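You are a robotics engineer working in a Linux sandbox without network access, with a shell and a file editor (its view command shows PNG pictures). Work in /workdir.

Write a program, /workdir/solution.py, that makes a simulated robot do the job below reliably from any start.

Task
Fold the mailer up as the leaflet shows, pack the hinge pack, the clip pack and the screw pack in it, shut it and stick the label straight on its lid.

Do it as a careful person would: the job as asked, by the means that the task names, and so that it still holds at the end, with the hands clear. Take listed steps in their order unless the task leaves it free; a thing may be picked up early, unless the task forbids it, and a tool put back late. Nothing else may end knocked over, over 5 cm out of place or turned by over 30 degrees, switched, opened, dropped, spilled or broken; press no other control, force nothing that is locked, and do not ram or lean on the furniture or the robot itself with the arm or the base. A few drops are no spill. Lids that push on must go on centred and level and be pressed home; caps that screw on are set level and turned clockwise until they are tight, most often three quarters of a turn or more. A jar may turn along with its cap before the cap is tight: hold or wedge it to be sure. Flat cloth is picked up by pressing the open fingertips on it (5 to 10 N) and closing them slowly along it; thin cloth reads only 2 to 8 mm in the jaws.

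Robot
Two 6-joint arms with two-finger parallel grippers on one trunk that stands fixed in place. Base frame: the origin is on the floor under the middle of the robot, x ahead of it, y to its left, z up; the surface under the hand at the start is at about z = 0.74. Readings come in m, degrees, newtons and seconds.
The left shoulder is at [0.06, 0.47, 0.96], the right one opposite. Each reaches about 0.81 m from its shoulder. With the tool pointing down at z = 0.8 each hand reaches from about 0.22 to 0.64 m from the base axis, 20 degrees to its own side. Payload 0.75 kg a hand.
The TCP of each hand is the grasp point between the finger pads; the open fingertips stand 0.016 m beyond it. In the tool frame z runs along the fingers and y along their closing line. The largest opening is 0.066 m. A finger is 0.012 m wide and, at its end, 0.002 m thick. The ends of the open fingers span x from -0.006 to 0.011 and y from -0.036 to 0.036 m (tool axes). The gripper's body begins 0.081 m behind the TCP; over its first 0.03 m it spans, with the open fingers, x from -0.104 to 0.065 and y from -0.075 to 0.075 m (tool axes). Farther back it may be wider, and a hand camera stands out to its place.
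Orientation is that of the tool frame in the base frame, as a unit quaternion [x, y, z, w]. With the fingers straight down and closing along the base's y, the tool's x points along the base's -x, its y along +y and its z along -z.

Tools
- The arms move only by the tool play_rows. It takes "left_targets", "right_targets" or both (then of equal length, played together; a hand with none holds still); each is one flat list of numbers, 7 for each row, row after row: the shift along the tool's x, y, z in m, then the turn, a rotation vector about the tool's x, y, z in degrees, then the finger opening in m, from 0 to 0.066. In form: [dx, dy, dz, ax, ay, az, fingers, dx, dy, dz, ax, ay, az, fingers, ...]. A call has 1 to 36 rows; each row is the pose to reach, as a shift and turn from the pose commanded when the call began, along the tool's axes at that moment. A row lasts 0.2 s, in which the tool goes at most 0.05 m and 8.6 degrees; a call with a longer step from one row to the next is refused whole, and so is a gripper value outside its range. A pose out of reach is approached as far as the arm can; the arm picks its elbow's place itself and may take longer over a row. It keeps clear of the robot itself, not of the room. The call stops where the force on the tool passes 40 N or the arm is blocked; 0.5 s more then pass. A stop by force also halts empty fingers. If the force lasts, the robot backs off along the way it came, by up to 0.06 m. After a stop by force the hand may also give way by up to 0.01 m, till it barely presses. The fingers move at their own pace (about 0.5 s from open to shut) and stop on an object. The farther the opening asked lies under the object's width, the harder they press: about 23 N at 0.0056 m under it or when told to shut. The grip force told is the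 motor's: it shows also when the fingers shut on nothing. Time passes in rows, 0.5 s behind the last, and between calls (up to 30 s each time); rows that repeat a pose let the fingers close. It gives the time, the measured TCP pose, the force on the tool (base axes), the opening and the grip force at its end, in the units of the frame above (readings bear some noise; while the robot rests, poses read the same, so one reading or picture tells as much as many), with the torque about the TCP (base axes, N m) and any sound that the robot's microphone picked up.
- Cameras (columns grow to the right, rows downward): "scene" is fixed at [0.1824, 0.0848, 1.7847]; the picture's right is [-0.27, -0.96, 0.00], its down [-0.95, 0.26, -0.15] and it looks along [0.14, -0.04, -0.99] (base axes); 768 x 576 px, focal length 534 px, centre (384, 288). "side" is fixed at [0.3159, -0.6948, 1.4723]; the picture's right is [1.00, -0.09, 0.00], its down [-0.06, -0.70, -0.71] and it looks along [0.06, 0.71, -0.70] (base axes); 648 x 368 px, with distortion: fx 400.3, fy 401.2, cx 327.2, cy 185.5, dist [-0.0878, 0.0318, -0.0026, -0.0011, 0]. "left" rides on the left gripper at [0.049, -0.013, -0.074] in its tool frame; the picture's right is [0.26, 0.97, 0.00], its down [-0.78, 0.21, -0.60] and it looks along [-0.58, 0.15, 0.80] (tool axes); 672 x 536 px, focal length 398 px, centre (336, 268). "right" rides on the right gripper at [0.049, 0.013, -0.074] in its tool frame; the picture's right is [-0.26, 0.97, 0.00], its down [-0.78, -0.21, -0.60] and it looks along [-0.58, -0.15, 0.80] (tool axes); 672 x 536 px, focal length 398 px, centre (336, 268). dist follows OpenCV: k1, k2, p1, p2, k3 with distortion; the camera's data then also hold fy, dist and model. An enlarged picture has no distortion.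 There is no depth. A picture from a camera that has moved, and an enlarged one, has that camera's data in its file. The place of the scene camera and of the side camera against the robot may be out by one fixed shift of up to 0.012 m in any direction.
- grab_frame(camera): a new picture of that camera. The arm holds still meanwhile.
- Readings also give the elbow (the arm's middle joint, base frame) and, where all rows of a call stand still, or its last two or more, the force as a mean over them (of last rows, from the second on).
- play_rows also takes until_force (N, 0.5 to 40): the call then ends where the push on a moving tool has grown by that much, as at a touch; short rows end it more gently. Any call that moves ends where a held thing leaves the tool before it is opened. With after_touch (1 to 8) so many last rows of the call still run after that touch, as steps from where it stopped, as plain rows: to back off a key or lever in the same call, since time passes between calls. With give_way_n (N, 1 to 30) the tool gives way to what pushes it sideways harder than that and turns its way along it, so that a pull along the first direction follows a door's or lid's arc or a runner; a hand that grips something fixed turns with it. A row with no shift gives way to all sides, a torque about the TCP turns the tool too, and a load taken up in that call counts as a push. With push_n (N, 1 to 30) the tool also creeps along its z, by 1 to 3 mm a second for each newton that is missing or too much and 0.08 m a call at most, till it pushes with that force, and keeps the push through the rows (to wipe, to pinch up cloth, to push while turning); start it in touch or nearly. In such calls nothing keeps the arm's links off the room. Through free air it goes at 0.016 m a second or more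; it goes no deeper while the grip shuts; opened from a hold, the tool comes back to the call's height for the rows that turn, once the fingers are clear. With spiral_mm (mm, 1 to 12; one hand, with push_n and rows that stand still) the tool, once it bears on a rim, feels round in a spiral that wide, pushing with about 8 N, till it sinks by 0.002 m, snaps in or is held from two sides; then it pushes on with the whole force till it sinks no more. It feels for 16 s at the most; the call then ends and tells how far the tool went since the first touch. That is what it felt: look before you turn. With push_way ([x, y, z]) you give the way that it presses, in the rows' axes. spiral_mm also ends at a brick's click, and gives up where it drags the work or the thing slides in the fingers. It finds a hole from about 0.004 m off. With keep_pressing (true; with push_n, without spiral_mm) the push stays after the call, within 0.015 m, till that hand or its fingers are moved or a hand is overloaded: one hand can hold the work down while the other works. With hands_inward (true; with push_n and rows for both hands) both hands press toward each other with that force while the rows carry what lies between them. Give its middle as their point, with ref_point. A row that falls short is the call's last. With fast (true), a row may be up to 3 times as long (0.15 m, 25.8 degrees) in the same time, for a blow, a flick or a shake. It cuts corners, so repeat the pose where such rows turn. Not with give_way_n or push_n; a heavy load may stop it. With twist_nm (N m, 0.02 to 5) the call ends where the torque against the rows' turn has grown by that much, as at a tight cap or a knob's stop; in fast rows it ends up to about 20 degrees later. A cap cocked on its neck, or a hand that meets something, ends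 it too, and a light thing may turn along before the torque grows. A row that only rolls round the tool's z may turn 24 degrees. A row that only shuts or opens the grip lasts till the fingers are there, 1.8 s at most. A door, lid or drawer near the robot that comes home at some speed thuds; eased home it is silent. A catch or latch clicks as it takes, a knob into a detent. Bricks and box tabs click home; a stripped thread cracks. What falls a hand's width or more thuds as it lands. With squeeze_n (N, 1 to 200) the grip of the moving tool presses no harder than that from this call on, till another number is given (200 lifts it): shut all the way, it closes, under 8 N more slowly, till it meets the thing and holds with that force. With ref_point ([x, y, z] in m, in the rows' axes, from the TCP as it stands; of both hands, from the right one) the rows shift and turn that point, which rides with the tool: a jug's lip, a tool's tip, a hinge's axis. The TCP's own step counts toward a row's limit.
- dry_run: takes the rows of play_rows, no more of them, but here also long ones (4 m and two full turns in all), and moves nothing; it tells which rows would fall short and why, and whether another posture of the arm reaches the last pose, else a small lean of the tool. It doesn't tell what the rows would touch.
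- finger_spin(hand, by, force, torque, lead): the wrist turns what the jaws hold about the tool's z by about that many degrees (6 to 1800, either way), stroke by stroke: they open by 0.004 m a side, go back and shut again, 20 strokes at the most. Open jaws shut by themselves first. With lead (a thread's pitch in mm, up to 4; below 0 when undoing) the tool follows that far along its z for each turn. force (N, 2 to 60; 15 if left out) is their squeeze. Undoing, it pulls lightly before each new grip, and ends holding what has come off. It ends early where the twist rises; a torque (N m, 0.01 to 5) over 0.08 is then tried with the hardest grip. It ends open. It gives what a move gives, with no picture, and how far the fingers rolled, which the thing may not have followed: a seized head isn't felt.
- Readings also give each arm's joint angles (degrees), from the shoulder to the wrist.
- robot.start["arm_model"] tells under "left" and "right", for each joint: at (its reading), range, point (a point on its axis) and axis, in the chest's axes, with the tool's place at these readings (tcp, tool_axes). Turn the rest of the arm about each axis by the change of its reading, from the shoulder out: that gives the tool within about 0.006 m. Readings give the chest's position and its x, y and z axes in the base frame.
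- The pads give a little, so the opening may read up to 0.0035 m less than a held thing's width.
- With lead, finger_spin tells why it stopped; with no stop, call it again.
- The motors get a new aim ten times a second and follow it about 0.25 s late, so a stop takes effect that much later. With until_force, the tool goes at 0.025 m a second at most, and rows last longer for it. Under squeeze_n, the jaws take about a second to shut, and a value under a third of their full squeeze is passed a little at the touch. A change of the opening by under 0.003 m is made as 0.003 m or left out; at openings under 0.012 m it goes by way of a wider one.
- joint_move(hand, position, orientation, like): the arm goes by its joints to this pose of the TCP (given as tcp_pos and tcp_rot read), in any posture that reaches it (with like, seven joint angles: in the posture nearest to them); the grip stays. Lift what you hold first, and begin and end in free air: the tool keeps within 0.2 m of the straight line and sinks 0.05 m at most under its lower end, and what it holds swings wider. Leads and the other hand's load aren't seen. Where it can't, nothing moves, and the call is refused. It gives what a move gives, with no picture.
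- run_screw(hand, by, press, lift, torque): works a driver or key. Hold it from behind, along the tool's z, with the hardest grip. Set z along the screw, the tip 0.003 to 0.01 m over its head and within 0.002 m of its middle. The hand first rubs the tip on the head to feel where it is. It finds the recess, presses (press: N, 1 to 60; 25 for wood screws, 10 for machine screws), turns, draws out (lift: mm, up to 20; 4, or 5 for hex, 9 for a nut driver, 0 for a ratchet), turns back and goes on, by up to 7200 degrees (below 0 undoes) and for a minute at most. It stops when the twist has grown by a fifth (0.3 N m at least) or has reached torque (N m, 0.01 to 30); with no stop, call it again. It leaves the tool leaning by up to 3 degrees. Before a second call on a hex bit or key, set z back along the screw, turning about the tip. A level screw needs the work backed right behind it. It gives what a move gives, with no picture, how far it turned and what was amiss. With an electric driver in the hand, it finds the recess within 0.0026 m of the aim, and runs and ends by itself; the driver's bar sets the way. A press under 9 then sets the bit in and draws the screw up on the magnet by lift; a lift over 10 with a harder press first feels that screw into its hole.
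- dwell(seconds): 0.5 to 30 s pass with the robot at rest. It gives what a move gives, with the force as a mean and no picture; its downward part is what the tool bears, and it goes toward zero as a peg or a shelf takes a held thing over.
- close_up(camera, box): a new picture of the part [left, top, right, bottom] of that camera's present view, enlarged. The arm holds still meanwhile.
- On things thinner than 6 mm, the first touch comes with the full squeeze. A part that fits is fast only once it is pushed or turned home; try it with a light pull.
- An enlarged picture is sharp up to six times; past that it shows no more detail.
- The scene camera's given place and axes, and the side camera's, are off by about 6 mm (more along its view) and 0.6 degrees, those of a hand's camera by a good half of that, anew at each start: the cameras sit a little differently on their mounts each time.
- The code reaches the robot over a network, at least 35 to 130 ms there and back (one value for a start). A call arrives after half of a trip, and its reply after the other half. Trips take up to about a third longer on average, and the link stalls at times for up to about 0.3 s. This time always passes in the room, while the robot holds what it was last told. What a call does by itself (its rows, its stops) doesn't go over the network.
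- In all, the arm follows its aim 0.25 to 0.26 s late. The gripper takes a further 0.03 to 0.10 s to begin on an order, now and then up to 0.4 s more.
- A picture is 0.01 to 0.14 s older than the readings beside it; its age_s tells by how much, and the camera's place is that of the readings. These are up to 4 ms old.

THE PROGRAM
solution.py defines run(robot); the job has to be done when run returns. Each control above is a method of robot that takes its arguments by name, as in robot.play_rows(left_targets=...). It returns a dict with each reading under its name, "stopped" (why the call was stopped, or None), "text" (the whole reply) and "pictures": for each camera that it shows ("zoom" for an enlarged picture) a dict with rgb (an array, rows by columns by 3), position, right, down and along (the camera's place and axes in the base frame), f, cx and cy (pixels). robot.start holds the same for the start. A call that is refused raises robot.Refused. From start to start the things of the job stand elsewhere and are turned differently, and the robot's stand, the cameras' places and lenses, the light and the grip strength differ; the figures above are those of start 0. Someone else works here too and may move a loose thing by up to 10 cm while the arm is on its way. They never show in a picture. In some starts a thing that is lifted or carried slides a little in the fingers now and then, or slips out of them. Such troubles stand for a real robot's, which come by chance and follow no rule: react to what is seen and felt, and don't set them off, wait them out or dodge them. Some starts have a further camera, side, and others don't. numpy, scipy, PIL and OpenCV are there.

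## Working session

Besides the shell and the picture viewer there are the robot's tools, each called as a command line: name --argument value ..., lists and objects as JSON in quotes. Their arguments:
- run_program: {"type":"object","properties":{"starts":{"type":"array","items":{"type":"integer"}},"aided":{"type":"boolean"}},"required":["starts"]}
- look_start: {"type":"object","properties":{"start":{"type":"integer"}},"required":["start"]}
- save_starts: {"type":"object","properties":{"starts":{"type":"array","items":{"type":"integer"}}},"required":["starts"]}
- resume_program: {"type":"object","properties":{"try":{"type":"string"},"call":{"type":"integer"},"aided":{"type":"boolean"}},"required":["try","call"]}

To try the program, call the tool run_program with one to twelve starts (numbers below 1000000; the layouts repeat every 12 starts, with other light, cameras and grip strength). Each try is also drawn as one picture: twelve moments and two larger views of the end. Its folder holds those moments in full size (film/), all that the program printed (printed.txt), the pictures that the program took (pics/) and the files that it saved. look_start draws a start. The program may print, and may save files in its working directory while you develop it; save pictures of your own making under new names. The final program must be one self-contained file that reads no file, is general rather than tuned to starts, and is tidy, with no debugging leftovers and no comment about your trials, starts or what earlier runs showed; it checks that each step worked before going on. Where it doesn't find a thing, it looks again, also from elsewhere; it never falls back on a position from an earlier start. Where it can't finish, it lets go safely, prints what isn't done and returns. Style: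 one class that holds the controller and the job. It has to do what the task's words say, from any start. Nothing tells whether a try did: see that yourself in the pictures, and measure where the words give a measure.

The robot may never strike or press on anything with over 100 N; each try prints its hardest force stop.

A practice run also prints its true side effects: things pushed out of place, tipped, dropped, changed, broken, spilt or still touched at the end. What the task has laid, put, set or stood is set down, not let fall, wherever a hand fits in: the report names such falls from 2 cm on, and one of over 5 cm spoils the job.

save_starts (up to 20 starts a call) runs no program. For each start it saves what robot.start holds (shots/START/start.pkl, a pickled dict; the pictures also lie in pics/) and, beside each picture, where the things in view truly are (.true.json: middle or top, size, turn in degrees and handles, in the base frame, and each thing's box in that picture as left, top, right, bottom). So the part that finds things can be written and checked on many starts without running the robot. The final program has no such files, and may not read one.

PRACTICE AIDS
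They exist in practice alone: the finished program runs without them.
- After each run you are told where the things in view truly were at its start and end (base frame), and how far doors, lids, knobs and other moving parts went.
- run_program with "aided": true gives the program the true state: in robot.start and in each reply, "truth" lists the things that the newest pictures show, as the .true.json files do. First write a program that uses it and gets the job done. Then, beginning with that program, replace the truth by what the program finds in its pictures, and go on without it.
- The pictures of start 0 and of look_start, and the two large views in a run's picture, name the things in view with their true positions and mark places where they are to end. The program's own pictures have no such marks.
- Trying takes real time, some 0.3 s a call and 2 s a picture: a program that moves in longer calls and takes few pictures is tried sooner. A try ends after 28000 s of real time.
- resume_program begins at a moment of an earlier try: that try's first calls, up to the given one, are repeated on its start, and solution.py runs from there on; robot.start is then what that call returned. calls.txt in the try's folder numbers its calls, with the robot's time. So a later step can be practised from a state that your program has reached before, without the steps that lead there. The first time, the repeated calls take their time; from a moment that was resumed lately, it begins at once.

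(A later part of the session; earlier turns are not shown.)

```bash
cd /workdir && cat src/e_fold.py src/i_job.py src/z_run.py
```

```text
    # ------------------------------------------------------------------ ways of folding
    def give(self, h, way):
        """How many mm the fingertips yield to each newton along that way."""
        axes, points, tip, _ = chain(h, self.goal[h])
        levers = np.cross(axes, tip - points) @ turn("z", self.yaw) @ way
        return (levers ** 2 / STIFFNESS).sum() / 1000

    def swing(self, h, stops, within=1.5, most=5):
        """Follows stops along a flap's arc, then pushes on along it till the fingertips are at the last one."""
        self.go(h, *stops, step=10)
        way, push, more = unit(stops[-1][0] - stops[-2][0]), self.push[h], 0
        for _ in range(5):
            short = -self.lag(h) @ way
            if abs(short) < within or not -1.5 < more < most:
                break
            more = np.clip(more + 0.8 * short / self.give(h, way), -1.5, most)
            print('  more', round(short, 1), round(more, 1))
            self.go(h, (None, None, None, push + more * way), (None,))

    def stroke(self, h, panel, keys, angle, push=1):
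        """The stop of a stroke at that angle of the panel's crease."""
        keys = A(keys, float)
        x, y, z, azimuth, pitch, roll, opening, force = (np.interp(angle, keys[:, 0], column) for column in keys.T[1:])
        point, tool = posed(h, (x, y, z), azimuth, pitch, roll)
        axes, shift, _ = panels({**self.folds, panel: angle})[panel]
        across = tool[:, 1] * np.sign(tool[2, 1])
        return axes @ point + shift + opening / 2 * across, tool, opening, push * force * axes[:, 2]

    def fold(self, h, panel, keys, start, end, step=5):
        """Takes a panel from its rest to that angle, holds it while the crease sets and lets it spring back."""
        self.swing(h, [self.stroke(h, panel, keys, a, np.clip((a - start) / 30, 0, 1))
                       for a in np.linspace(start, end, 2 + int((end - start) / step))])
        self.call("dwell", seconds=9)
        self.show('held', h); self.ang()
        rest = SET * end
        self.go(h, *[self.stroke(h, panel, keys, a, max(0, a - rest) / (end - rest))
                     for a in np.arange(end, rest - 15, -8)], step=15)
        self.folds[panel] = rest
        if panel in ("front", "back") and end > 140:        # the flat ears were bent back on the side walls
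            self.folds.update({(panel + " ear", side): -20.0 for side in (-1, 1)})

    def push_over(self, h, panel, keys, end, lead, step=5):
        """Folds a panel with shut fingers that come up behind it from `lead` away."""
        start = self.folds[panel] - 4
        place, tool, _, push = self.stroke(h, panel, keys, start)
        place = place - lead * unit(push)
        self.fly(**{h: (place - 70 * tool[:, 2], tool, 0)})
        self.go(h, (place,), step=20)
        self.settle(h, within=2.5)
        self.fold(h, panel, keys, start, end, step)
        self.back_off(h, 70)

    def crank(self, h, edge, tool, radius, angle, force, lift, aside=0):
        """Lifts a flat flap by its edge: the lower pad is pushed against it and takes it along on its arc."""
        across = tool[:, 1] * np.sign(tool[2, 1])
        edge, inward = edge + 33 * across, unit(across * [1, 1, 0])
        self.fly(**{h: (edge - 9 * inward + 30 * UP, tool, 66)})
        self.go(h, (edge - 9 * inward + 6 * UP,), step=13)
        self.settle(h, within=1.2)
        self.go(h, (edge - 8 * inward,), (None, None, None, -4 * UP), step=3)
        foot = edge + self.lag(h)[2] * UP
        self.go(h, *[(foot - 8 * (1 - u) * inward, None, None, 3 * u * inward - 1.5 * UP) for u in (0.25, 0.5, 0.75, 1)])
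        if self.lag(h) @ inward < -3:       # the tip has stuck on the table
            self.go(h, (foot + UP, None, None, 2 * inward), (None,), (foot,))
        self.go(h, (None, None, None, 3 * inward - 5 * UP), (None,))
        self.go(h, (None, None, None, force * (inward + aside) - 4 * UP), (None, None, None, force * (inward + aside)))
        met, top, stops = self.lag(h) @ inward, np.radians(angle), []
        if met > 9:
            raise Trouble("the finger missed a flap's edge")
        for a in np.r_[1.5 / radius, np.linspace(3 / radius, top, int(radius * top / 2.5))]:
            radial, along = np.cos(a) * inward - np.sin(a) * UP, np.cos(a) * UP + np.sin(a) * inward
            stops.append((foot + (max(met, 0) + radius) * inward - radius * radial, None, None,
                          force * min(1, 1.75 - 1.5 * a) * (radial + aside) + lift * min(4 * a, 1) * along))
        self.go(h, *stops)
        print('crank', force, (foot - edge)[2].round(1), round(met, 1), self.lag(h))
        self.go(h, (None, None, None, 0 * UP), (self.aim(h)[0] * UP + (edge - 9 * inward) * [1, 1, 0],), step=15)

    def slip_under(self, h, place, tool, length):
        """Feels for the table and takes the lower finger that far inward under a raised edge, to that place."""
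        start = place + [length * SIDE[h], 0, 0]
        self.fly(**{h: (start + [7 * SIDE[h], 0, 21], tool, 66)})
        self.go(h, (start + 7 * UP,), step=15)
        self.settle(h, within=1.5)
        self.go(h, (start,), (None, None, None, -3 * UP), step=4)
        clear = (self.lag(h)[2] + 2) * UP       # a tip that rubs on the table digs in
        self.go(h, (start + clear, None, None, 0 * UP), (place + clear, None, None, [-SIDE[h], 0, 0]), step=4)

    def back_off(self, h, length=60):
        """Draws a hand back along its fingers."""
        place, tool = self.aim(h)
        self.go(h, (None, None, None, 0 * UP), (place - length * tool[:, 2],))

    # ------------------------------------------------------------------ the walls
    def lift_back(self, attempt):
        """Gets a finger under the left wing and turns lid and back wall up like a page."""
        if attempt == 2 or not self.folds["wing", -1]:
            self.press(22, right=(A([70, 180, 3.0]), pointing(170, 60)))
            self.crank("left", *posed("left", (132.7, 180, 0), 180, 82, 90), 45, 34, 4.5, 1.3)
            self.folds["wing", -1] = 14
            self.release("right")
        self.press(22, right=(A([25, -22, 6.0]), pointing(90, 55), 66))
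        self.ang('cranked', 'left')
        place, tool = self.stroke("left", "back", PAGE, 0)[:2]
        self.slip_under("left", place + [-3, 0, -9], tool, 26)
        self.ang('under', 'left')
        self.fold("left", "back", PAGE, 0, 88)
        self.back_off("left")
        self.release("right")

    def crease_back(self, attempt):
        """Pushes the raised lid over from behind, so that the back wall is left standing."""
        self.press(22, right=(A([202, -10, 6.0]), pointing(180, 84, 180), 66))
        if self.folds["back"] < 66:
            self.push_over("left", "back", BACK, 128, 7)
        self.push_over("left", "back", BACK_LOW, 151 + 2 * min(attempt, 2), 8)
        self.release("right")

    def raise_front(self, attempt):
        """Lifts the front wall by its edge if it lies flat, and pushes it over so that it is left standing."""
        self.press(22, right=(A([71, 22, 3.0]), pointing(174, 45, 93)))
        if self.folds["front"] < 15:
            self.crank("left", *posed("left", (-57, -109, 0), 90, 79, 90), 55, 45, 6.5, 2.4, A([0.1, 0, 0]))
            self.folds["front"] = 22
            self.ang('cranked')
        start = max(24, self.folds["front"] - 7)
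        place, tool = self.stroke("left", "front", FRONT, start)[:2]
        self.fly(left=(place + [0, -13, 45], tool, 66))
        self.go("left", (place + [0, -13, 0],), step=15)
        self.settle("left")
        self.go("left", (place,), step=5)
        self.fold("left", "front", FRONT, start, 152 + 4 * (start > 66))
        self.go("left", (self.aim("left")[0] + [0, -5, 50],))
        self.release("right", up=15)

    def ears_in(self, h):
        return all(self.folds[name, SIDE[h]] > 72 for name in EARS) and min(self.folds["front"], self.folds["back"]) > 84

    def fold_ears(self, h, attempt):
        """Pushes the ears of one end in, low down where their walls give least, and sets the walls upright again."""
        for name in EARS:
            ear = name, SIDE[h]
            if self.folds[ear] <= 72:
                self.push_over(h, ear, EARS[name], 149 + 4 * attempt, 10 if self.folds[ear] > 10 else 24, 8)
        for wall in NUDGE:
            if not self.locked or self.folds[wall] <= 84:
                self.nudge(h, wall)

    def nudge(self, h, wall):
        """Pushes a wall upright again; folding an ear leans it outward."""
        stops = [self.stroke(h, wall, NUDGE[wall], angle, 0.5) for angle in range(62, 101, 4)]
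        place, tool = stops[0][:2]
        self.fly(**{h: (place - 60 * tool[:, 2], tool, 0)})
        self.go(h, *stops, (None,), (None,), step=15)
        self.show('nudged', h); self.ang()
        self.go(h, *[(*stop[:3], 0 * UP) for stop in stops[-3::-2]], step=15)
        self.back_off(h)

    def side_stops(self, h, keys):
        """The stops of a stroke across a side's creases."""
        stops = []
        for x, z, pitch, opening, push_x, push_z in keys:
            place, tool = posed(h, (x, -17, z), 180, pitch, -90)
            tool = turn("x", 5) @ tool
            stops.append((place + opening / 2 * tool[:, 1] * np.sign(SIDE[h] * tool[0, 1]), tool, opening,
                          A([SIDE[h] * push_x, 0, push_z])))
        return stops

    def clear_of_feeder(self):
        """The nearest place for the mailer at which the right hand, low beside its end, keeps clear of the feeder."""
        place, tool = self.stroke("right", ("outer", 1), OUTER, 0)[:2]
        for where in RIGHT_WORK + np.outer(range(0, 81, 10), [0, 1]):
            if clearance((self.room - [*where, self.table]) @ turn("z", -90), place + [30, 0, 0], tool, 66) > 24:
                break
        print('aside', where)
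        return where

    def raise_side(self, h, attempt):
        """Gets a finger under a side, stands it up and turns its top over the ears, so that both creases are set."""
        outer, top, inner = side_folds(SIDE[h], SIDE_STATES[0])
        if self.folds[outer] + self.folds[top] + self.folds[inner] < 22:
            self.crank(h, *posed(h, (212.7, -8, 0), 180, 82, -90), 59, 45, 4 + min(attempt, 2) / 2, 1.1)
        self.ang('cranked')
        self.slip_under(h, *self.stroke(h, outer, OUTER, 0)[:2], 30)
        self.ang('under')
        self.go(h, *[self.stroke(h, outer, OUTER, angle) for angle in range(5, 91, 5)])
        self.ang('upright')
        self.folds[outer] = 90
        for angles in ((0, 12, 24, 36), (46, 56, 66, 76, 86)):
            self.swing(h, [self.stroke(h, top, TOP, angle) for angle in angles])
            self.ang('top')
        self.call("dwell", seconds=5)
        self.go(h, *[self.stroke(h, top, TOP, angle, 0) for angle in (70, 45)])
        self.go(h, (self.aim(h)[0] + [20 * SIDE[h], 0, 50],), step=15)
        self.folds.update(side_folds(SIDE[h], (50, 42, 18)))

    def roll_side(self, h, again):
        """Turns the inner wall over and down, and pinches it to the outer wall till its tabs are over the slots."""
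        tip = spot(self.folds, ("inner", SIDE[h]), 212.7 * SIDE[h], 0)
        stops = self.side_stops(h, (ROLL_LOW if again and tip[2] < 78 and abs(tip[0]) < 100 else ROLL_HIGH) + ROLL)
        print('tip', tip)
        self.fly(**{h: stops[0][:3]})
        self.go(h, *stops[1:-4], step=7)
        self.ang('rolled')
        self.go(h, *stops[-4:], step=4)
        self.ang('down')
        for stop in self.side_stops(h, PINCH):
            self.go(h, stop, (None,), squeeze_n=20)
        self.ang('pinched')
        self.go(h, (None, None, 0), (None,), squeeze_n=5)
        self.go(h, (None, None, 0, -16 * UP), *[(None,)] * 5)
        self.ang('pushed')
        self.go(h, (None, None, None, 0 * UP), (None,), (None, None, 30), (None,), (self.aim(h)[0] + 70 * UP,))
        self.folds.update({(name, SIDE[h]): 90.0 for name in ("front ear", "back ear", "outer", "top", "inner")})

    def lock_side(self, h, force):
        """Presses on a rolled wall so that its tabs click into the floor."""
        place, tool = posed(h, (93, -14, 60), 180, 80, -90)
        self.fly(**{h: (place + 22 * UP, turn("x", 5) @ tool, 0)})
        self.go(h, (place + 10 * UP,))
        self.settle(h, within=1.2)
        self.go(h, (place,), (place - 2 * UP, None, None, -force * UP), *[(None,)] * 4, step=4)
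        self.ang('locked')
        self.release(h, up=60)

    def close_side(self, h, attempt):
        """Rolls a raised side over the ears and locks it; if its two tabs weren't heard, it is pressed once more."""
        standing = self.folds["outer", SIDE[h]] > 80
        self.locked.discard(SIDE[h])
        if not standing:
            self.clicks = 0
            for wall in () if self.locked else NUDGE:
                self.nudge(h, wall)
            self.roll_side(h, attempt > 0)
        self.lock_side(h, 20 if standing else 15)
        print('clicks', self.clicks)
        if standing or self.clicks >= 2:
            self.locked.add(SIDE[h])

    # ------------------------------------------------------------------ the job
    def achieve(self, what, where, step, done, *doubtful, holder=None, tries=4):
        """Does a step, with the mailer at that place and held down, till a look at it shows that it has worked."""
        def held_step():
            self.bring(where)
            if holder:
                self.hold_end(holder)
                self.ang('held', holder)
            step(attempt)
            if holder:
                self.release(holder, up=max(40, 85 - self.aim(holder)[0][2]))

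        self.todo = what
        for attempt in self.attempts(what, tries):
            self.venture(held_step)
            self.look(*doubtful)
            if done():
                return
        raise Trouble(f"{tries} tries did not do it")

    def fold_end(self, h, where, roomy):
        """Folds the ears of one end in, raises its side wall at the roomy place and rolls it over them."""
        side = SIDE[h]
        self.achieve(f"the {h} ears", where, lambda attempt: self.fold_ears(h, attempt), lambda: self.ears_in(h),
                     *[(name, side) for name in EARS], "front", "back", holder=OTHER[h])
        self.achieve(f"the {h} side wall", roomy, lambda attempt: self.raise_side(h, attempt),
                     lambda: self.folds["outer", side] > 42, ("outer", side), holder=OTHER[h])
        self.achieve(f"the {h} inner wall", where, lambda attempt: self.close_side(h, attempt),
                     lambda: side in self.locked and self.folds["outer", side] > 80, ("outer", side), holder=OTHER[h])
        self.folds.update(side_folds(side, SIDE_STATES[-1]), front=90.0, back=89.0)

    def fold_tray(self):
        self.achieve("raising the lid", HOME, self.lift_back, lambda: self.folds["back"] > 25, "back")
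        self.achieve("the front wall", LEFT_WORK, self.raise_front, lambda: self.folds["front"] > 84, "front")
        self.achieve("the back wall", LEFT_WORK, self.crease_back, lambda: self.folds["back"] > 83, "back")
        self.fold_end("left", LEFT_WORK, LEFT_WORK)
        self.fold_end("right", RIGHT_WORK, self.clear_of_feeder())

    def pack(self, name):
        def done():
            self.locate(name)
            return name in self.laid and self.stowed(name)

        self.locate(name)
        self.achieve(f"the {name}", RIGHT_WORK, lambda _: self.stow("left", name), done, tries=6)

    def shut(self):
        self.achieve("the tuck flap", RIGHT_WORK, lambda attempt: self.crease_tuck("left", 116 + 5 * attempt),
                     lambda: self.look_aside("tuck", 45, 170, 50) > 50, holder="right")
        for h in HANDS:
            self.achieve(f"the {h} wing", RIGHT_WORK, lambda attempt: self.crease_wing(h, 170 + 2 * attempt),
                         lambda: self.folds["wing", SIDE[h]] > 78, ("wing", SIDE[h]))
        self.achieve("shutting the lid", RIGHT_WORK, lambda attempt: self.shut_lid("left", attempt),
                     self.lid_is_shut, "lid")

    def work(self):
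        self.get_ready()
        self.view_room()
        self.make_room()
        self.fold_tray()
        for name in PACKS:
            self.pack(name)
        self.shut()
        self.achieve("the label", LABEL_WORK, lambda _: self.stick_label(), self.labelled)
        self.achieve("pressing the label down", LABEL_WORK, lambda _: self.dab_label("left"), self.lid_is_shut)
        self.park(*HANDS)

    def finish(self):
        """Does the job; where it cannot be finished, lets go and tells what is left."""
        try:
            self.work()
        except Trouble as trouble:
            print(f"Not done: {self.todo} and all that follows ({trouble}).")
            self.let_go()
            with suppress(Trouble):
                self.park(*HANDS)
        else:
            print("The mailer is folded, packed, shut and labelled.")


def run(robot):
    Job(robot).finish()
```

```bash
cd /workdir && cat src/c_see.py src/h_label.py
```

```text
    # ------------------------------------------------------------------ seeing the folded mailer
    def placed(self, state):
        """Axes, shift and flat outline of each panel in the base frame."""
        frame, origin = turn("z", state["yaw"]), A([state["x"], state["y"], self.table])
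        return {key: (frame @ axes, origin + frame @ shift, shape) for key, (axes, shift, shape) in panels(state).items()}

    def sketch(self, view, state):
        """The mailer as a view from above would show it: 1 on its faces and 2 on cut edges that face up."""
        image, parts = np.zeros(view.rgb.shape[:2], np.uint8), []
        for key, (axes, shift, shape) in self.placed(state).items():
            face = shape @ axes[:, :2].T + shift
            cuts = CUTS[key] @ axes.T + shift
            along = cuts[:, 1] - cuts[:, 0]
            upward = np.cross(along, axes[:, 2]) / norm(along)[:, None]
            upward *= np.sign(((cuts[:, 0] - face.mean(0)) * upward).sum(1))[:, None]
            parts.append((face[:, 2].max(), [face, face + 3 * axes[:, 2]], cuts[upward[:, 2] > 0.6]))
        for _, faces, cuts in sorted(parts, key=lambda part: part[0]):
            for face in np.round(16 * view.pixel(A(faces)) - 8).astype(np.int32):
                cv2.fillPoly(image, [face], 1, shift=4)
            cv2.polylines(image, np.round(16 * view.pixel(cuts) - 8).astype(np.int32), False, 2, 2, shift=4)
        return image

    def hidden(self, view):
        """The part of a view that the arms hide."""
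        if view.hand:
            return self.finger_mask(view, 7)
        mask = np.zeros(view.rgb.shape[:2], np.uint8)
        for h in HANDS:
            q = self.joints(h)
            (place, tool), links = self.true_pose(h, q), chain(h, q + self.zero[h])[1][1:4]
            wider = np.outer([1, 1, 1, 0, 0, 0, 0], [0, self.opening(h) / 2, 0]) + 5
            parts = [place + A(list(product(*zip(low - more, high + more)))) @ tool.T for (low, high), more in zip(HAND_BOXES, wider)]
            parts += [(ends[:, None] + 110 * (CUBE - UP / 2)).reshape(-1, 3) for ends in (links[:2], links[1:])]
            for part in parts:
                cv2.fillConvexPoly(mask, cv2.convexHull(view.pixel(part).clip(-9999, 9999).astype(np.int32)), 1)
        return mask

    def evidence(self, view):
        """Per pixel: what speaks for a face of the card and for the dashes of a cut edge; what is hidden; how brown it is."""
        red, blue, hidden = view.soft[..., 0], view.soft[..., 2], self.hidden(view)
        ground = view.point(np.moveaxis(np.indices(red.shape)[::-1], 0, -1).astype(float), self.table)
        warmth = (red - blue) / (red + blue + 10)
        rough = (self.cardness(view.soft) > 0.5) & ((abs(ground[..., :2] - [400, 0]) < [250, 480]).all(-1) | bool(view.hand))
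        if rough.mean() < 0.003:
            raise Trouble("the mailer is not to be seen")
        card, table = np.median(warmth[rough]), np.median(warmth[~rough])
        brown = (warmth - table) / (card - table)
        face = np.clip((brown - 0.68) / 0.3, -0.5, 0.5) * rough - 0.5 * ~rough
        grey = view.soft.mean(2)
        dashes = np.sqrt(cv2.cornerMinEigenVal(grey, 5).clip(0)) / (cv2.blur(grey, (7, 7)) + 25)
        return face * (hidden == 0), cv2.GaussianBlur(dashes, (0, 0), 1.2) * rough / 0.012, hidden, brown.clip(0, 1)

    def refine(self, view, evidence, state, expected, spread):
        """Draws the mailer's outline and cut edges onto those in the view; also gives the share of its outline found."""
        (_, dashes, hidden, brown), keys = evidence, list(state)

        def rim(values, offset=0):
            axes, shift, _ = zip(*self.placed(dict(zip(keys, values))).values())
            axes, shift = A(axes)[RIM_PANEL], A(shift)[RIM_PANEL]
            return (axes @ (RIM + offset * UP)[..., None])[..., 0] + shift, (axes @ RIM_ALONG[..., None])[..., 0], axes[..., 2]

        def misfit(values):
            error = ((view.pixel(rim(values, offset)[0]) - at) * normal).sum(1)[good]
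            return np.r_[np.arcsinh(error / leeway) / 2, (values - [expected[k] for k in keys]) / [spread[k] for k in keys]]

        values = A([state[key] for key in keys])
        for reach in (9, 5, 3.5):
            image, (points, along, thick) = self.sketch(view, dict(zip(keys, values))), rim(values)
            across = unit(np.cross(along, points - view.place))
            drawn = [map_coordinates(image, view.pixel(points + k * across).T[::-1] - 0.5, order=0) for k in (-2.8, 0, 2.8)]
            shown = map_coordinates(hidden, view.pixel(points).T[::-1] - 0.5, order=0) == 0
            outward = across * np.where(drawn[2] == 0, 1, -1)[:, None]
            cut, outline = drawn[1] == 2, (drawn[0] == 0) != (drawn[2] == 0)
            offset = 1.5 * np.sign((thick * outward).sum(1))[:, None]
            edge = view.edges(brown, rim(values, offset)[0], along, outward, reach)
            offset *= ~cut[:, None]
            ridge = view.edges(dashes, points, along, outward, reach, ridge=True)
            at, normal, leeway = np.where(cut[:, None], ridge[0], edge[0]), edge[1], reach / 4
            good = np.where(cut, ridge[2] > 1.5, outline & (edge[2] > 0.13)) & shown
            values = least_squares(misfit, values, max_nfev=5).x
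        return dict(zip(keys, values)), (edge[2] > 0.13)[outline & shown].sum() / ((outline & shown).sum() + 1)

    def fit(self, view, doubtful=()):
        """Fits the mailer's frame and creases to a view and tells how well; the doubtful creases may be at any angle."""
        evidence = face, dashes, hidden, _ = self.evidence(view)
        cut = (np.maximum(face, 0) + np.minimum(dashes, 2.5) - 0.8) * (hidden == 0)
        area, creases = (norm(self.origin - view.place) / view.f) ** 2, self.folds
        state = expected = {"x": self.origin[0], "y": self.origin[1], "yaw": self.yaw, **creases}
        spread = {**dict.fromkeys(creases, 1.5), "front": 6, "back": 6, "x": 30, "y": 30, "yaw": 30}
        choices = {key: [side_folds(key[1], angles) for angles in SIDE_STATES] if key[0] == "outer"
                   else LID_STATES if key == "lid"
                   else [{key: a} for a in np.arange(-30 if key[0] in EARS else 0, 120, 2.0)] for key in doubtful}
        spread.update({key: 30 for choice in choices.values() for key in choice[0]})
        if self.locked:             # a rolled side holds the walls upright
            spread.update(front=1.5, back=3)
            choices.update(front=[], back=[])

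        def score(state):
            image = self.sketch(view, state)
            strain = sum(4 * abs(state[key] - angle) / spread[key] for key, angle in creases.items())
            return area * (face[image == 1].sum() + cut[image == 2].sum()) - strain

        for step in (8, 4, 4, 2):
            for key in (key for key in state if spread[key] > 2):
                changes = [{key: state[key] + way * step / (1 + (key == "yaw"))} for way in (0, -1, 1)]
                state = max(({**state, **change} for change in changes + choices.get(key, []) * (step > 2)), key=score)
        for side in (-1, 1):
            if state["outer", side] > 72:       # a side stands that steep only when it is rolled
                state.update(side_folds(side, SIDE_STATES[-1]))
                creases.update(side_folds(side, SIDE_STATES[-1]))
                spread.update(side_folds(side, [1.5] * 3))
        expected = {key: state[key] if spread[key] > 6 else value for key, value in expected.items()}
        state, share = self.refine(view, evidence, state, expected, spread)
        self.origin, self.yaw = A([state.pop("x"), state.pop("y"), self.table]), state.pop("yaw")
        self.folds = {key: state[key] if spread[key] > 2 else angle for key, angle in creases.items()}
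        return share

    def seek_mailer(self, about):
        """Finds the mailer, as far as it is folded, anywhere on the table and within a quarter turn of that yaw."""
        view = self.scene_view()
        face = self.evidence(view)[0]
        card = cv2.morphologyEx((face > 0).astype(np.uint8), cv2.MORPH_CLOSE, np.ones((5, 5), np.uint8))
        _, _, sizes, middles = cv2.connectedComponentsWithStats(card)
        seen, found = view.point(middles[1 + sizes[1:, 4].argmax()], self.table + 30), []
        for yaw in np.arange(-90, 90, 5.0) + about:
            state = {"x": seen[0], "y": seen[1], "yaw": yaw, **self.folds}
            drawn = view.point(np.argwhere(self.sketch(view, state)).mean(0)[::-1], self.table + 30)
            state["x"], state["y"] = (2 * seen - drawn)[:2]
            gain = face[self.sketch(view, state) > 0].sum() * (1 - abs(yaw - about) / 1200)
            found.append((gain, state["x"], state["y"], wrap(yaw)))
        _, x, y, self.yaw = max(found)
        self.origin = A([x, y, self.table])

    def look(self, *doubtful):
        """Takes the hands away and measures the mailer anew; seeks it if it is not where it was."""
        self.park(*HANDS)
        folds, yaw, results = self.folds, self.yaw, []
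        for about, more in ((None, ()), (yaw, ()), (yaw, ("front", "back")), (yaw + 180, ())):
            self.folds = folds
            if about is not None:
                self.seek_mailer(about)
            view = self.scene_view(self.world([0, 40, 30]), 600)
            results.append((self.fit(view, (*doubtful, *more)), self.origin, self.yaw, self.folds))
            if results[-1][0] > 0.75:
                break
        share, self.origin, self.yaw, self.folds = max(results, key=lambda result: result[0])
        if share < 0.6:
            raise Trouble("the mailer is not as it should be")

    def check_place(self):
        """Makes sure, past the hands, that the mailer still lies where it was."""
        known = origin, yaw, _ = self.origin, self.yaw, self.folds
        share = self.fit(self.scene_view(self.world([0, 40, 30]), 600))
        moved = share < 0.5 or norm(self.origin - origin) > 7 or abs(self.yaw - yaw) > 4
        self.origin, self.yaw, self.folds = known
        if moved:
            raise Trouble("the mailer has been moved")

    def view_room(self):
        """Notes the post bin and the label feeder as things to keep clear of."""
        view, inside = self.scene_view(), True
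        for height in (35, 90):
            colours, grid = self.plan_view(view, self.table + height, 14)
            red, green, blue = np.moveaxis(colours, -1, 0)
            inside = inside & (green - blue > 0.55 * (green + 15)) & (red > 0.95 * green) & (grid[..., 0] > 520)
        rim = grid[cv2.morphologyEx(inside.astype(np.uint8), cv2.MORPH_OPEN, np.ones((2, 2), np.uint8)) > 0]
        x, y, _, yaw = self.seek_label(view)[:4]
        feeder = A(list(product(range(-60, 61, 15), range(-20, 101, 15), [40, FEEDER_HEIGHT]))) @ turn("z", yaw).T
        self.room = np.vstack([ROOM, feeder + [x, y, self.table]]
                              + [np.c_[rim, np.full(len(rim), self.table + height)] for height in (35, 90)])

    # ------------------------------------------------------------------ the label
    def seek_label(self, view):
        """Where a scene view best shows a white label on a dark feeder, as a label pose."""
        colours, grid = self.plan_view(view, self.table + FEEDER_HEIGHT, 2.5)
        white = np.log(cv2.morphologyEx(colours.min(2), cv2.MORPH_CLOSE, np.ones((5, 5), np.uint8)) + 15)
        white = cv2.copyMakeBorder(white, *[45] * 4, cv2.BORDER_REPLICATE)
        near = np.uint8((abs(grid - [470, -380]) < [190, 200]).all(-1))     # within the right hand's reach
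        offsets, best = np.moveaxis(np.mgrid[-45:46, -45:46], 0, -1) * 2.5, (-np.inf,)
        for yaw in range(0, 360, 5):
            x, y = np.moveaxis(offsets @ turn("z", yaw)[:2, :2], -1, 0)
            label = (abs(x) < 28) & (abs(y) < 41)
            parts = (x > 33) & (x < 55) & (abs(y - 25) < 38), (x < -33) & (x > -55) & (abs(y - 25) < 38), (abs(x) < 50) & (abs(y - 68) < 22)
            light, *dark = (cv2.matchTemplate(white, np.float32(part / part.sum()), cv2.TM_CCORR) for part in (label, *parts))
            _, score, _, (j, i) = cv2.minMaxLoc(light - np.max(dark, 0), near)
            best = max(best, (score, *grid[i, j], yaw))
        self.cost = best[0]
        return A([*best[1:3], self.table + FEEDER_HEIGHT, wrap(best[3]), 0, 0])

    @staticmethod
    def label_axes(pose):
        return turn("z", pose[3]) @ turn("x", -pose[4]) @ turn("y", pose[5])

    def fit_label(self, view, guess, spread, start=-50):
        """Fits the label's pose (base place, yaw, dip, roll) to its outline from `start` along it on; None if it isn't there."""
        scale = view.f / norm(guess[:3] - view.place)
        white = np.log(cv2.morphologyEx(view.soft[..., 2], cv2.MORPH_CLOSE, np.ones((2 * int(1.5 * scale) + 3,) * 2, np.uint8)) + 15)
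        rim, out = LABEL_RIM[LABEL_RIM[:, 1] > start], LABEL_OUT[LABEL_RIM[:, 1] > start]

        def misfit(pose):
            error = ((view.pixel(pose[:3] + rim @ self.label_axes(pose).T) - at) * normal).sum(1)[fall > 0.1]
            return np.r_[np.arcsinh(error / (reach / 6)), (pose - guess) / spread]

        pose = guess
        for reach in np.maximum(3, scale * A([14, 10, 5, 2, 1])):
            axes = self.label_axes(pose)
            at, normal, fall = view.edges(white, pose[:3] + rim @ axes.T, np.cross(UP, out) @ axes.T, out @ axes.T, reach)
            pose = least_squares(misfit, pose, max_nfev=20).x
        self.cost = (abs(misfit(pose)[:-6]) < 1.7).sum() / len(rim)
        return pose if (abs(misfit(pose)[:-6]) < 1.7).sum() > 0.55 * len(rim) else None

    def label_on_feeder(self, view):
        pose = self.seek_label(view)
        return self.fit_label(view if view.hand else self.scene_view(pose[:3], 260), pose, A([8, 8, 0.5, 8, 0.5, 0.5]))

    def take_label(self, h):
        """Grips the label by the end that stands out over its feeder and peels it off.

        The jaws come on from the inner side, and more steeply where the wrist would else meet the arm's own foot."""
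        def grasp(x, y, z, opening=None):
            axes = turn("z", pose[3] - self.yaw)
            return self.local(pose[:3]) + axes @ [x, y, z], axes @ pointing(90, pitch, 90), opening

        poses = map(self.label_on_feeder, self.looks(h, (400, -570), (300, -360)))
        pose = next((pose for pose in poses if pose is not None), None)
        if pose is None:
            raise Trouble("the label is not on its feeder")
        for pitch in range(28, 53, 4):
            wrists = [self.world(place - 216 * tool[:, 2]) for place, tool, _ in (grasp(-25, -50, 0), grasp(0, -29, 0))]
            if norm(A(wrists)[:, :2] - [60, -470]).min() > 128:
                break
        print('label', pose, self.cost, pitch)
        self.rebend(h, -1)
        self.fly(**{h: grasp(-25, -50, 44, 66)})
        self.settle(h, within=2)
        pose = self.fit_label(self.hand_view(h), pose, A([8, 8, 8, 3, 3, 3]))
        if pose is None:
            raise Trouble("the hand's camera does not show the label")
        print('label', pose, self.cost)
        self.go(h, grasp(-54, -32, 36, 30), grasp(-54, -30, 2), step=14)
        self.settle(h, within=1.5)
        self.go(h, grasp(0, -29, 2), step=9)
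        self.settle(h, within=1.2)
        self.go(h, (None, None, 0), (None,), (None,), squeeze_n=15)
        self.go(h, *[grasp(0, y, z) for y, z in ((-26, 12), (-20, 30), (-13, 60), (-13, 95))], step=6)

    def aim_label(self, h):
        """Holds the label over its place on the lid, steering by the scene camera."""
        place, yaw, bias = LABEL_PLACE + [0, -16, 50], 0, np.zeros(3)
        self.fly(**{h: (place + 30 * UP, pointing(90, 28, 90))})
        for _ in range(5):
            self.go(h, (place, pointing(90 + yaw, 28, 90)), step=12)
            self.settle(h)
            self.fit(self.scene_view(self.world([0, 0, 30]), 420))
            tip, tool = self.pose(h)
            guess = np.r_[self.world(tip + 23 * tool[:, 2] - 2.5 * UP) + bias, self.yaw + yaw, 35, 0]
            pose = self.fit_label(self.scene_view(guess[:3], 240), guess, A([8, 8, 1, 5, 1, 1]), -12)
            if pose is None:
                if self.label_on_feeder(self.scene_view()) is not None:
                    raise Trouble("the label has stayed on its feeder")
                continue
            far = self.local(pose[:3] + 42.5 * self.label_axes(pose)[:, 1])
            miss, askew = (LABEL_PLACE + [0, 41, 0] - far) * [1, 1, 0], wrap(self.yaw - pose[3])
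            print('aim', pose, self.cost, miss, askew); self.ang()
            if norm(miss) < 2 and abs(askew) < 0.8:
                return
            bias += pose[:3] - guess[:3]
            place, yaw = (far + miss + turn("z", askew) @ (tip - far)) * [1, 1, 0] + place * UP, yaw + askew

    def lay_label(self, h):
        """Lays the label down from its far edge on; the other hand holds it there while the finger is drawn out."""
        over = self.aim(h)[0] * [1, 1, 0] + LABEL_PLACE * UP
        self.go(h, *[(over + [0, y, z],) for y, z in ((0, 37), (-4, 30), (-8.5, 21), (-11, 12), (-12, 6))], step=3)
        self.press(8, **{OTHER[h]: (LABEL_PLACE + [0, 18, 3], pointing(90 + 90 * SIDE[OTHER[h]], 62))})
        self.go(h, (None, None, 7), (None,), (over + [0, -22, 8],), step=3)
        self.go(h, (over + [0, -34, 12],), step=5)
        self.go(h, (over + [25, -34, 30],), (over + [60, -22, 80],), step=15)
        self.release(OTHER[h], up=70)

    def dab_label(self, h):
        """Presses the label down all over; rubbing would shift the mailer."""
        tool = pointing(90, 84)
        self.fly(**{h: (LABEL_PLACE + [0, 34, 30], tool, 0)})
        for opening, places in ((0, (34, 11, -11, -34)), (44, (-35, -12, 12, 35))):
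            for y in places:
                above = LABEL_PLACE + [0, y, 12]
                self.go(h, (above, tool, opening), (None,), step=12)
                self.settle(h, within=2.5)
                self.go(h, (above - 12 * UP,), (None, None, None, -11 * UP), *[(None,)] * 5, (None, None, None, 0 * UP), (above,), step=6)
        self.go(h, (above + 50 * UP,))

    def labelled(self):
        """Whether the label lies straight on the lid, clear of its edges."""
        guess = np.r_[self.world(LABEL_PLACE), self.yaw, 0, 0]
        pose = self.fit_label(self.scene_view(guess[:3], 240), guess, A([8, 8, 0.5, 5, 1, 1]))
        print('labelled', None if pose is None else (self.local(pose[:3]), wrap(pose[3] - self.yaw)), self.cost)
        return pose is not None and abs(wrap(pose[3] - self.yaw)) < 4 and abs(self.local(pose[:3])[1] - LABEL_PLACE[1]) < 9

    def stick_label(self):
        self.take_label("right")
        self.aim_label("right")
        self.lay_label("right")
```

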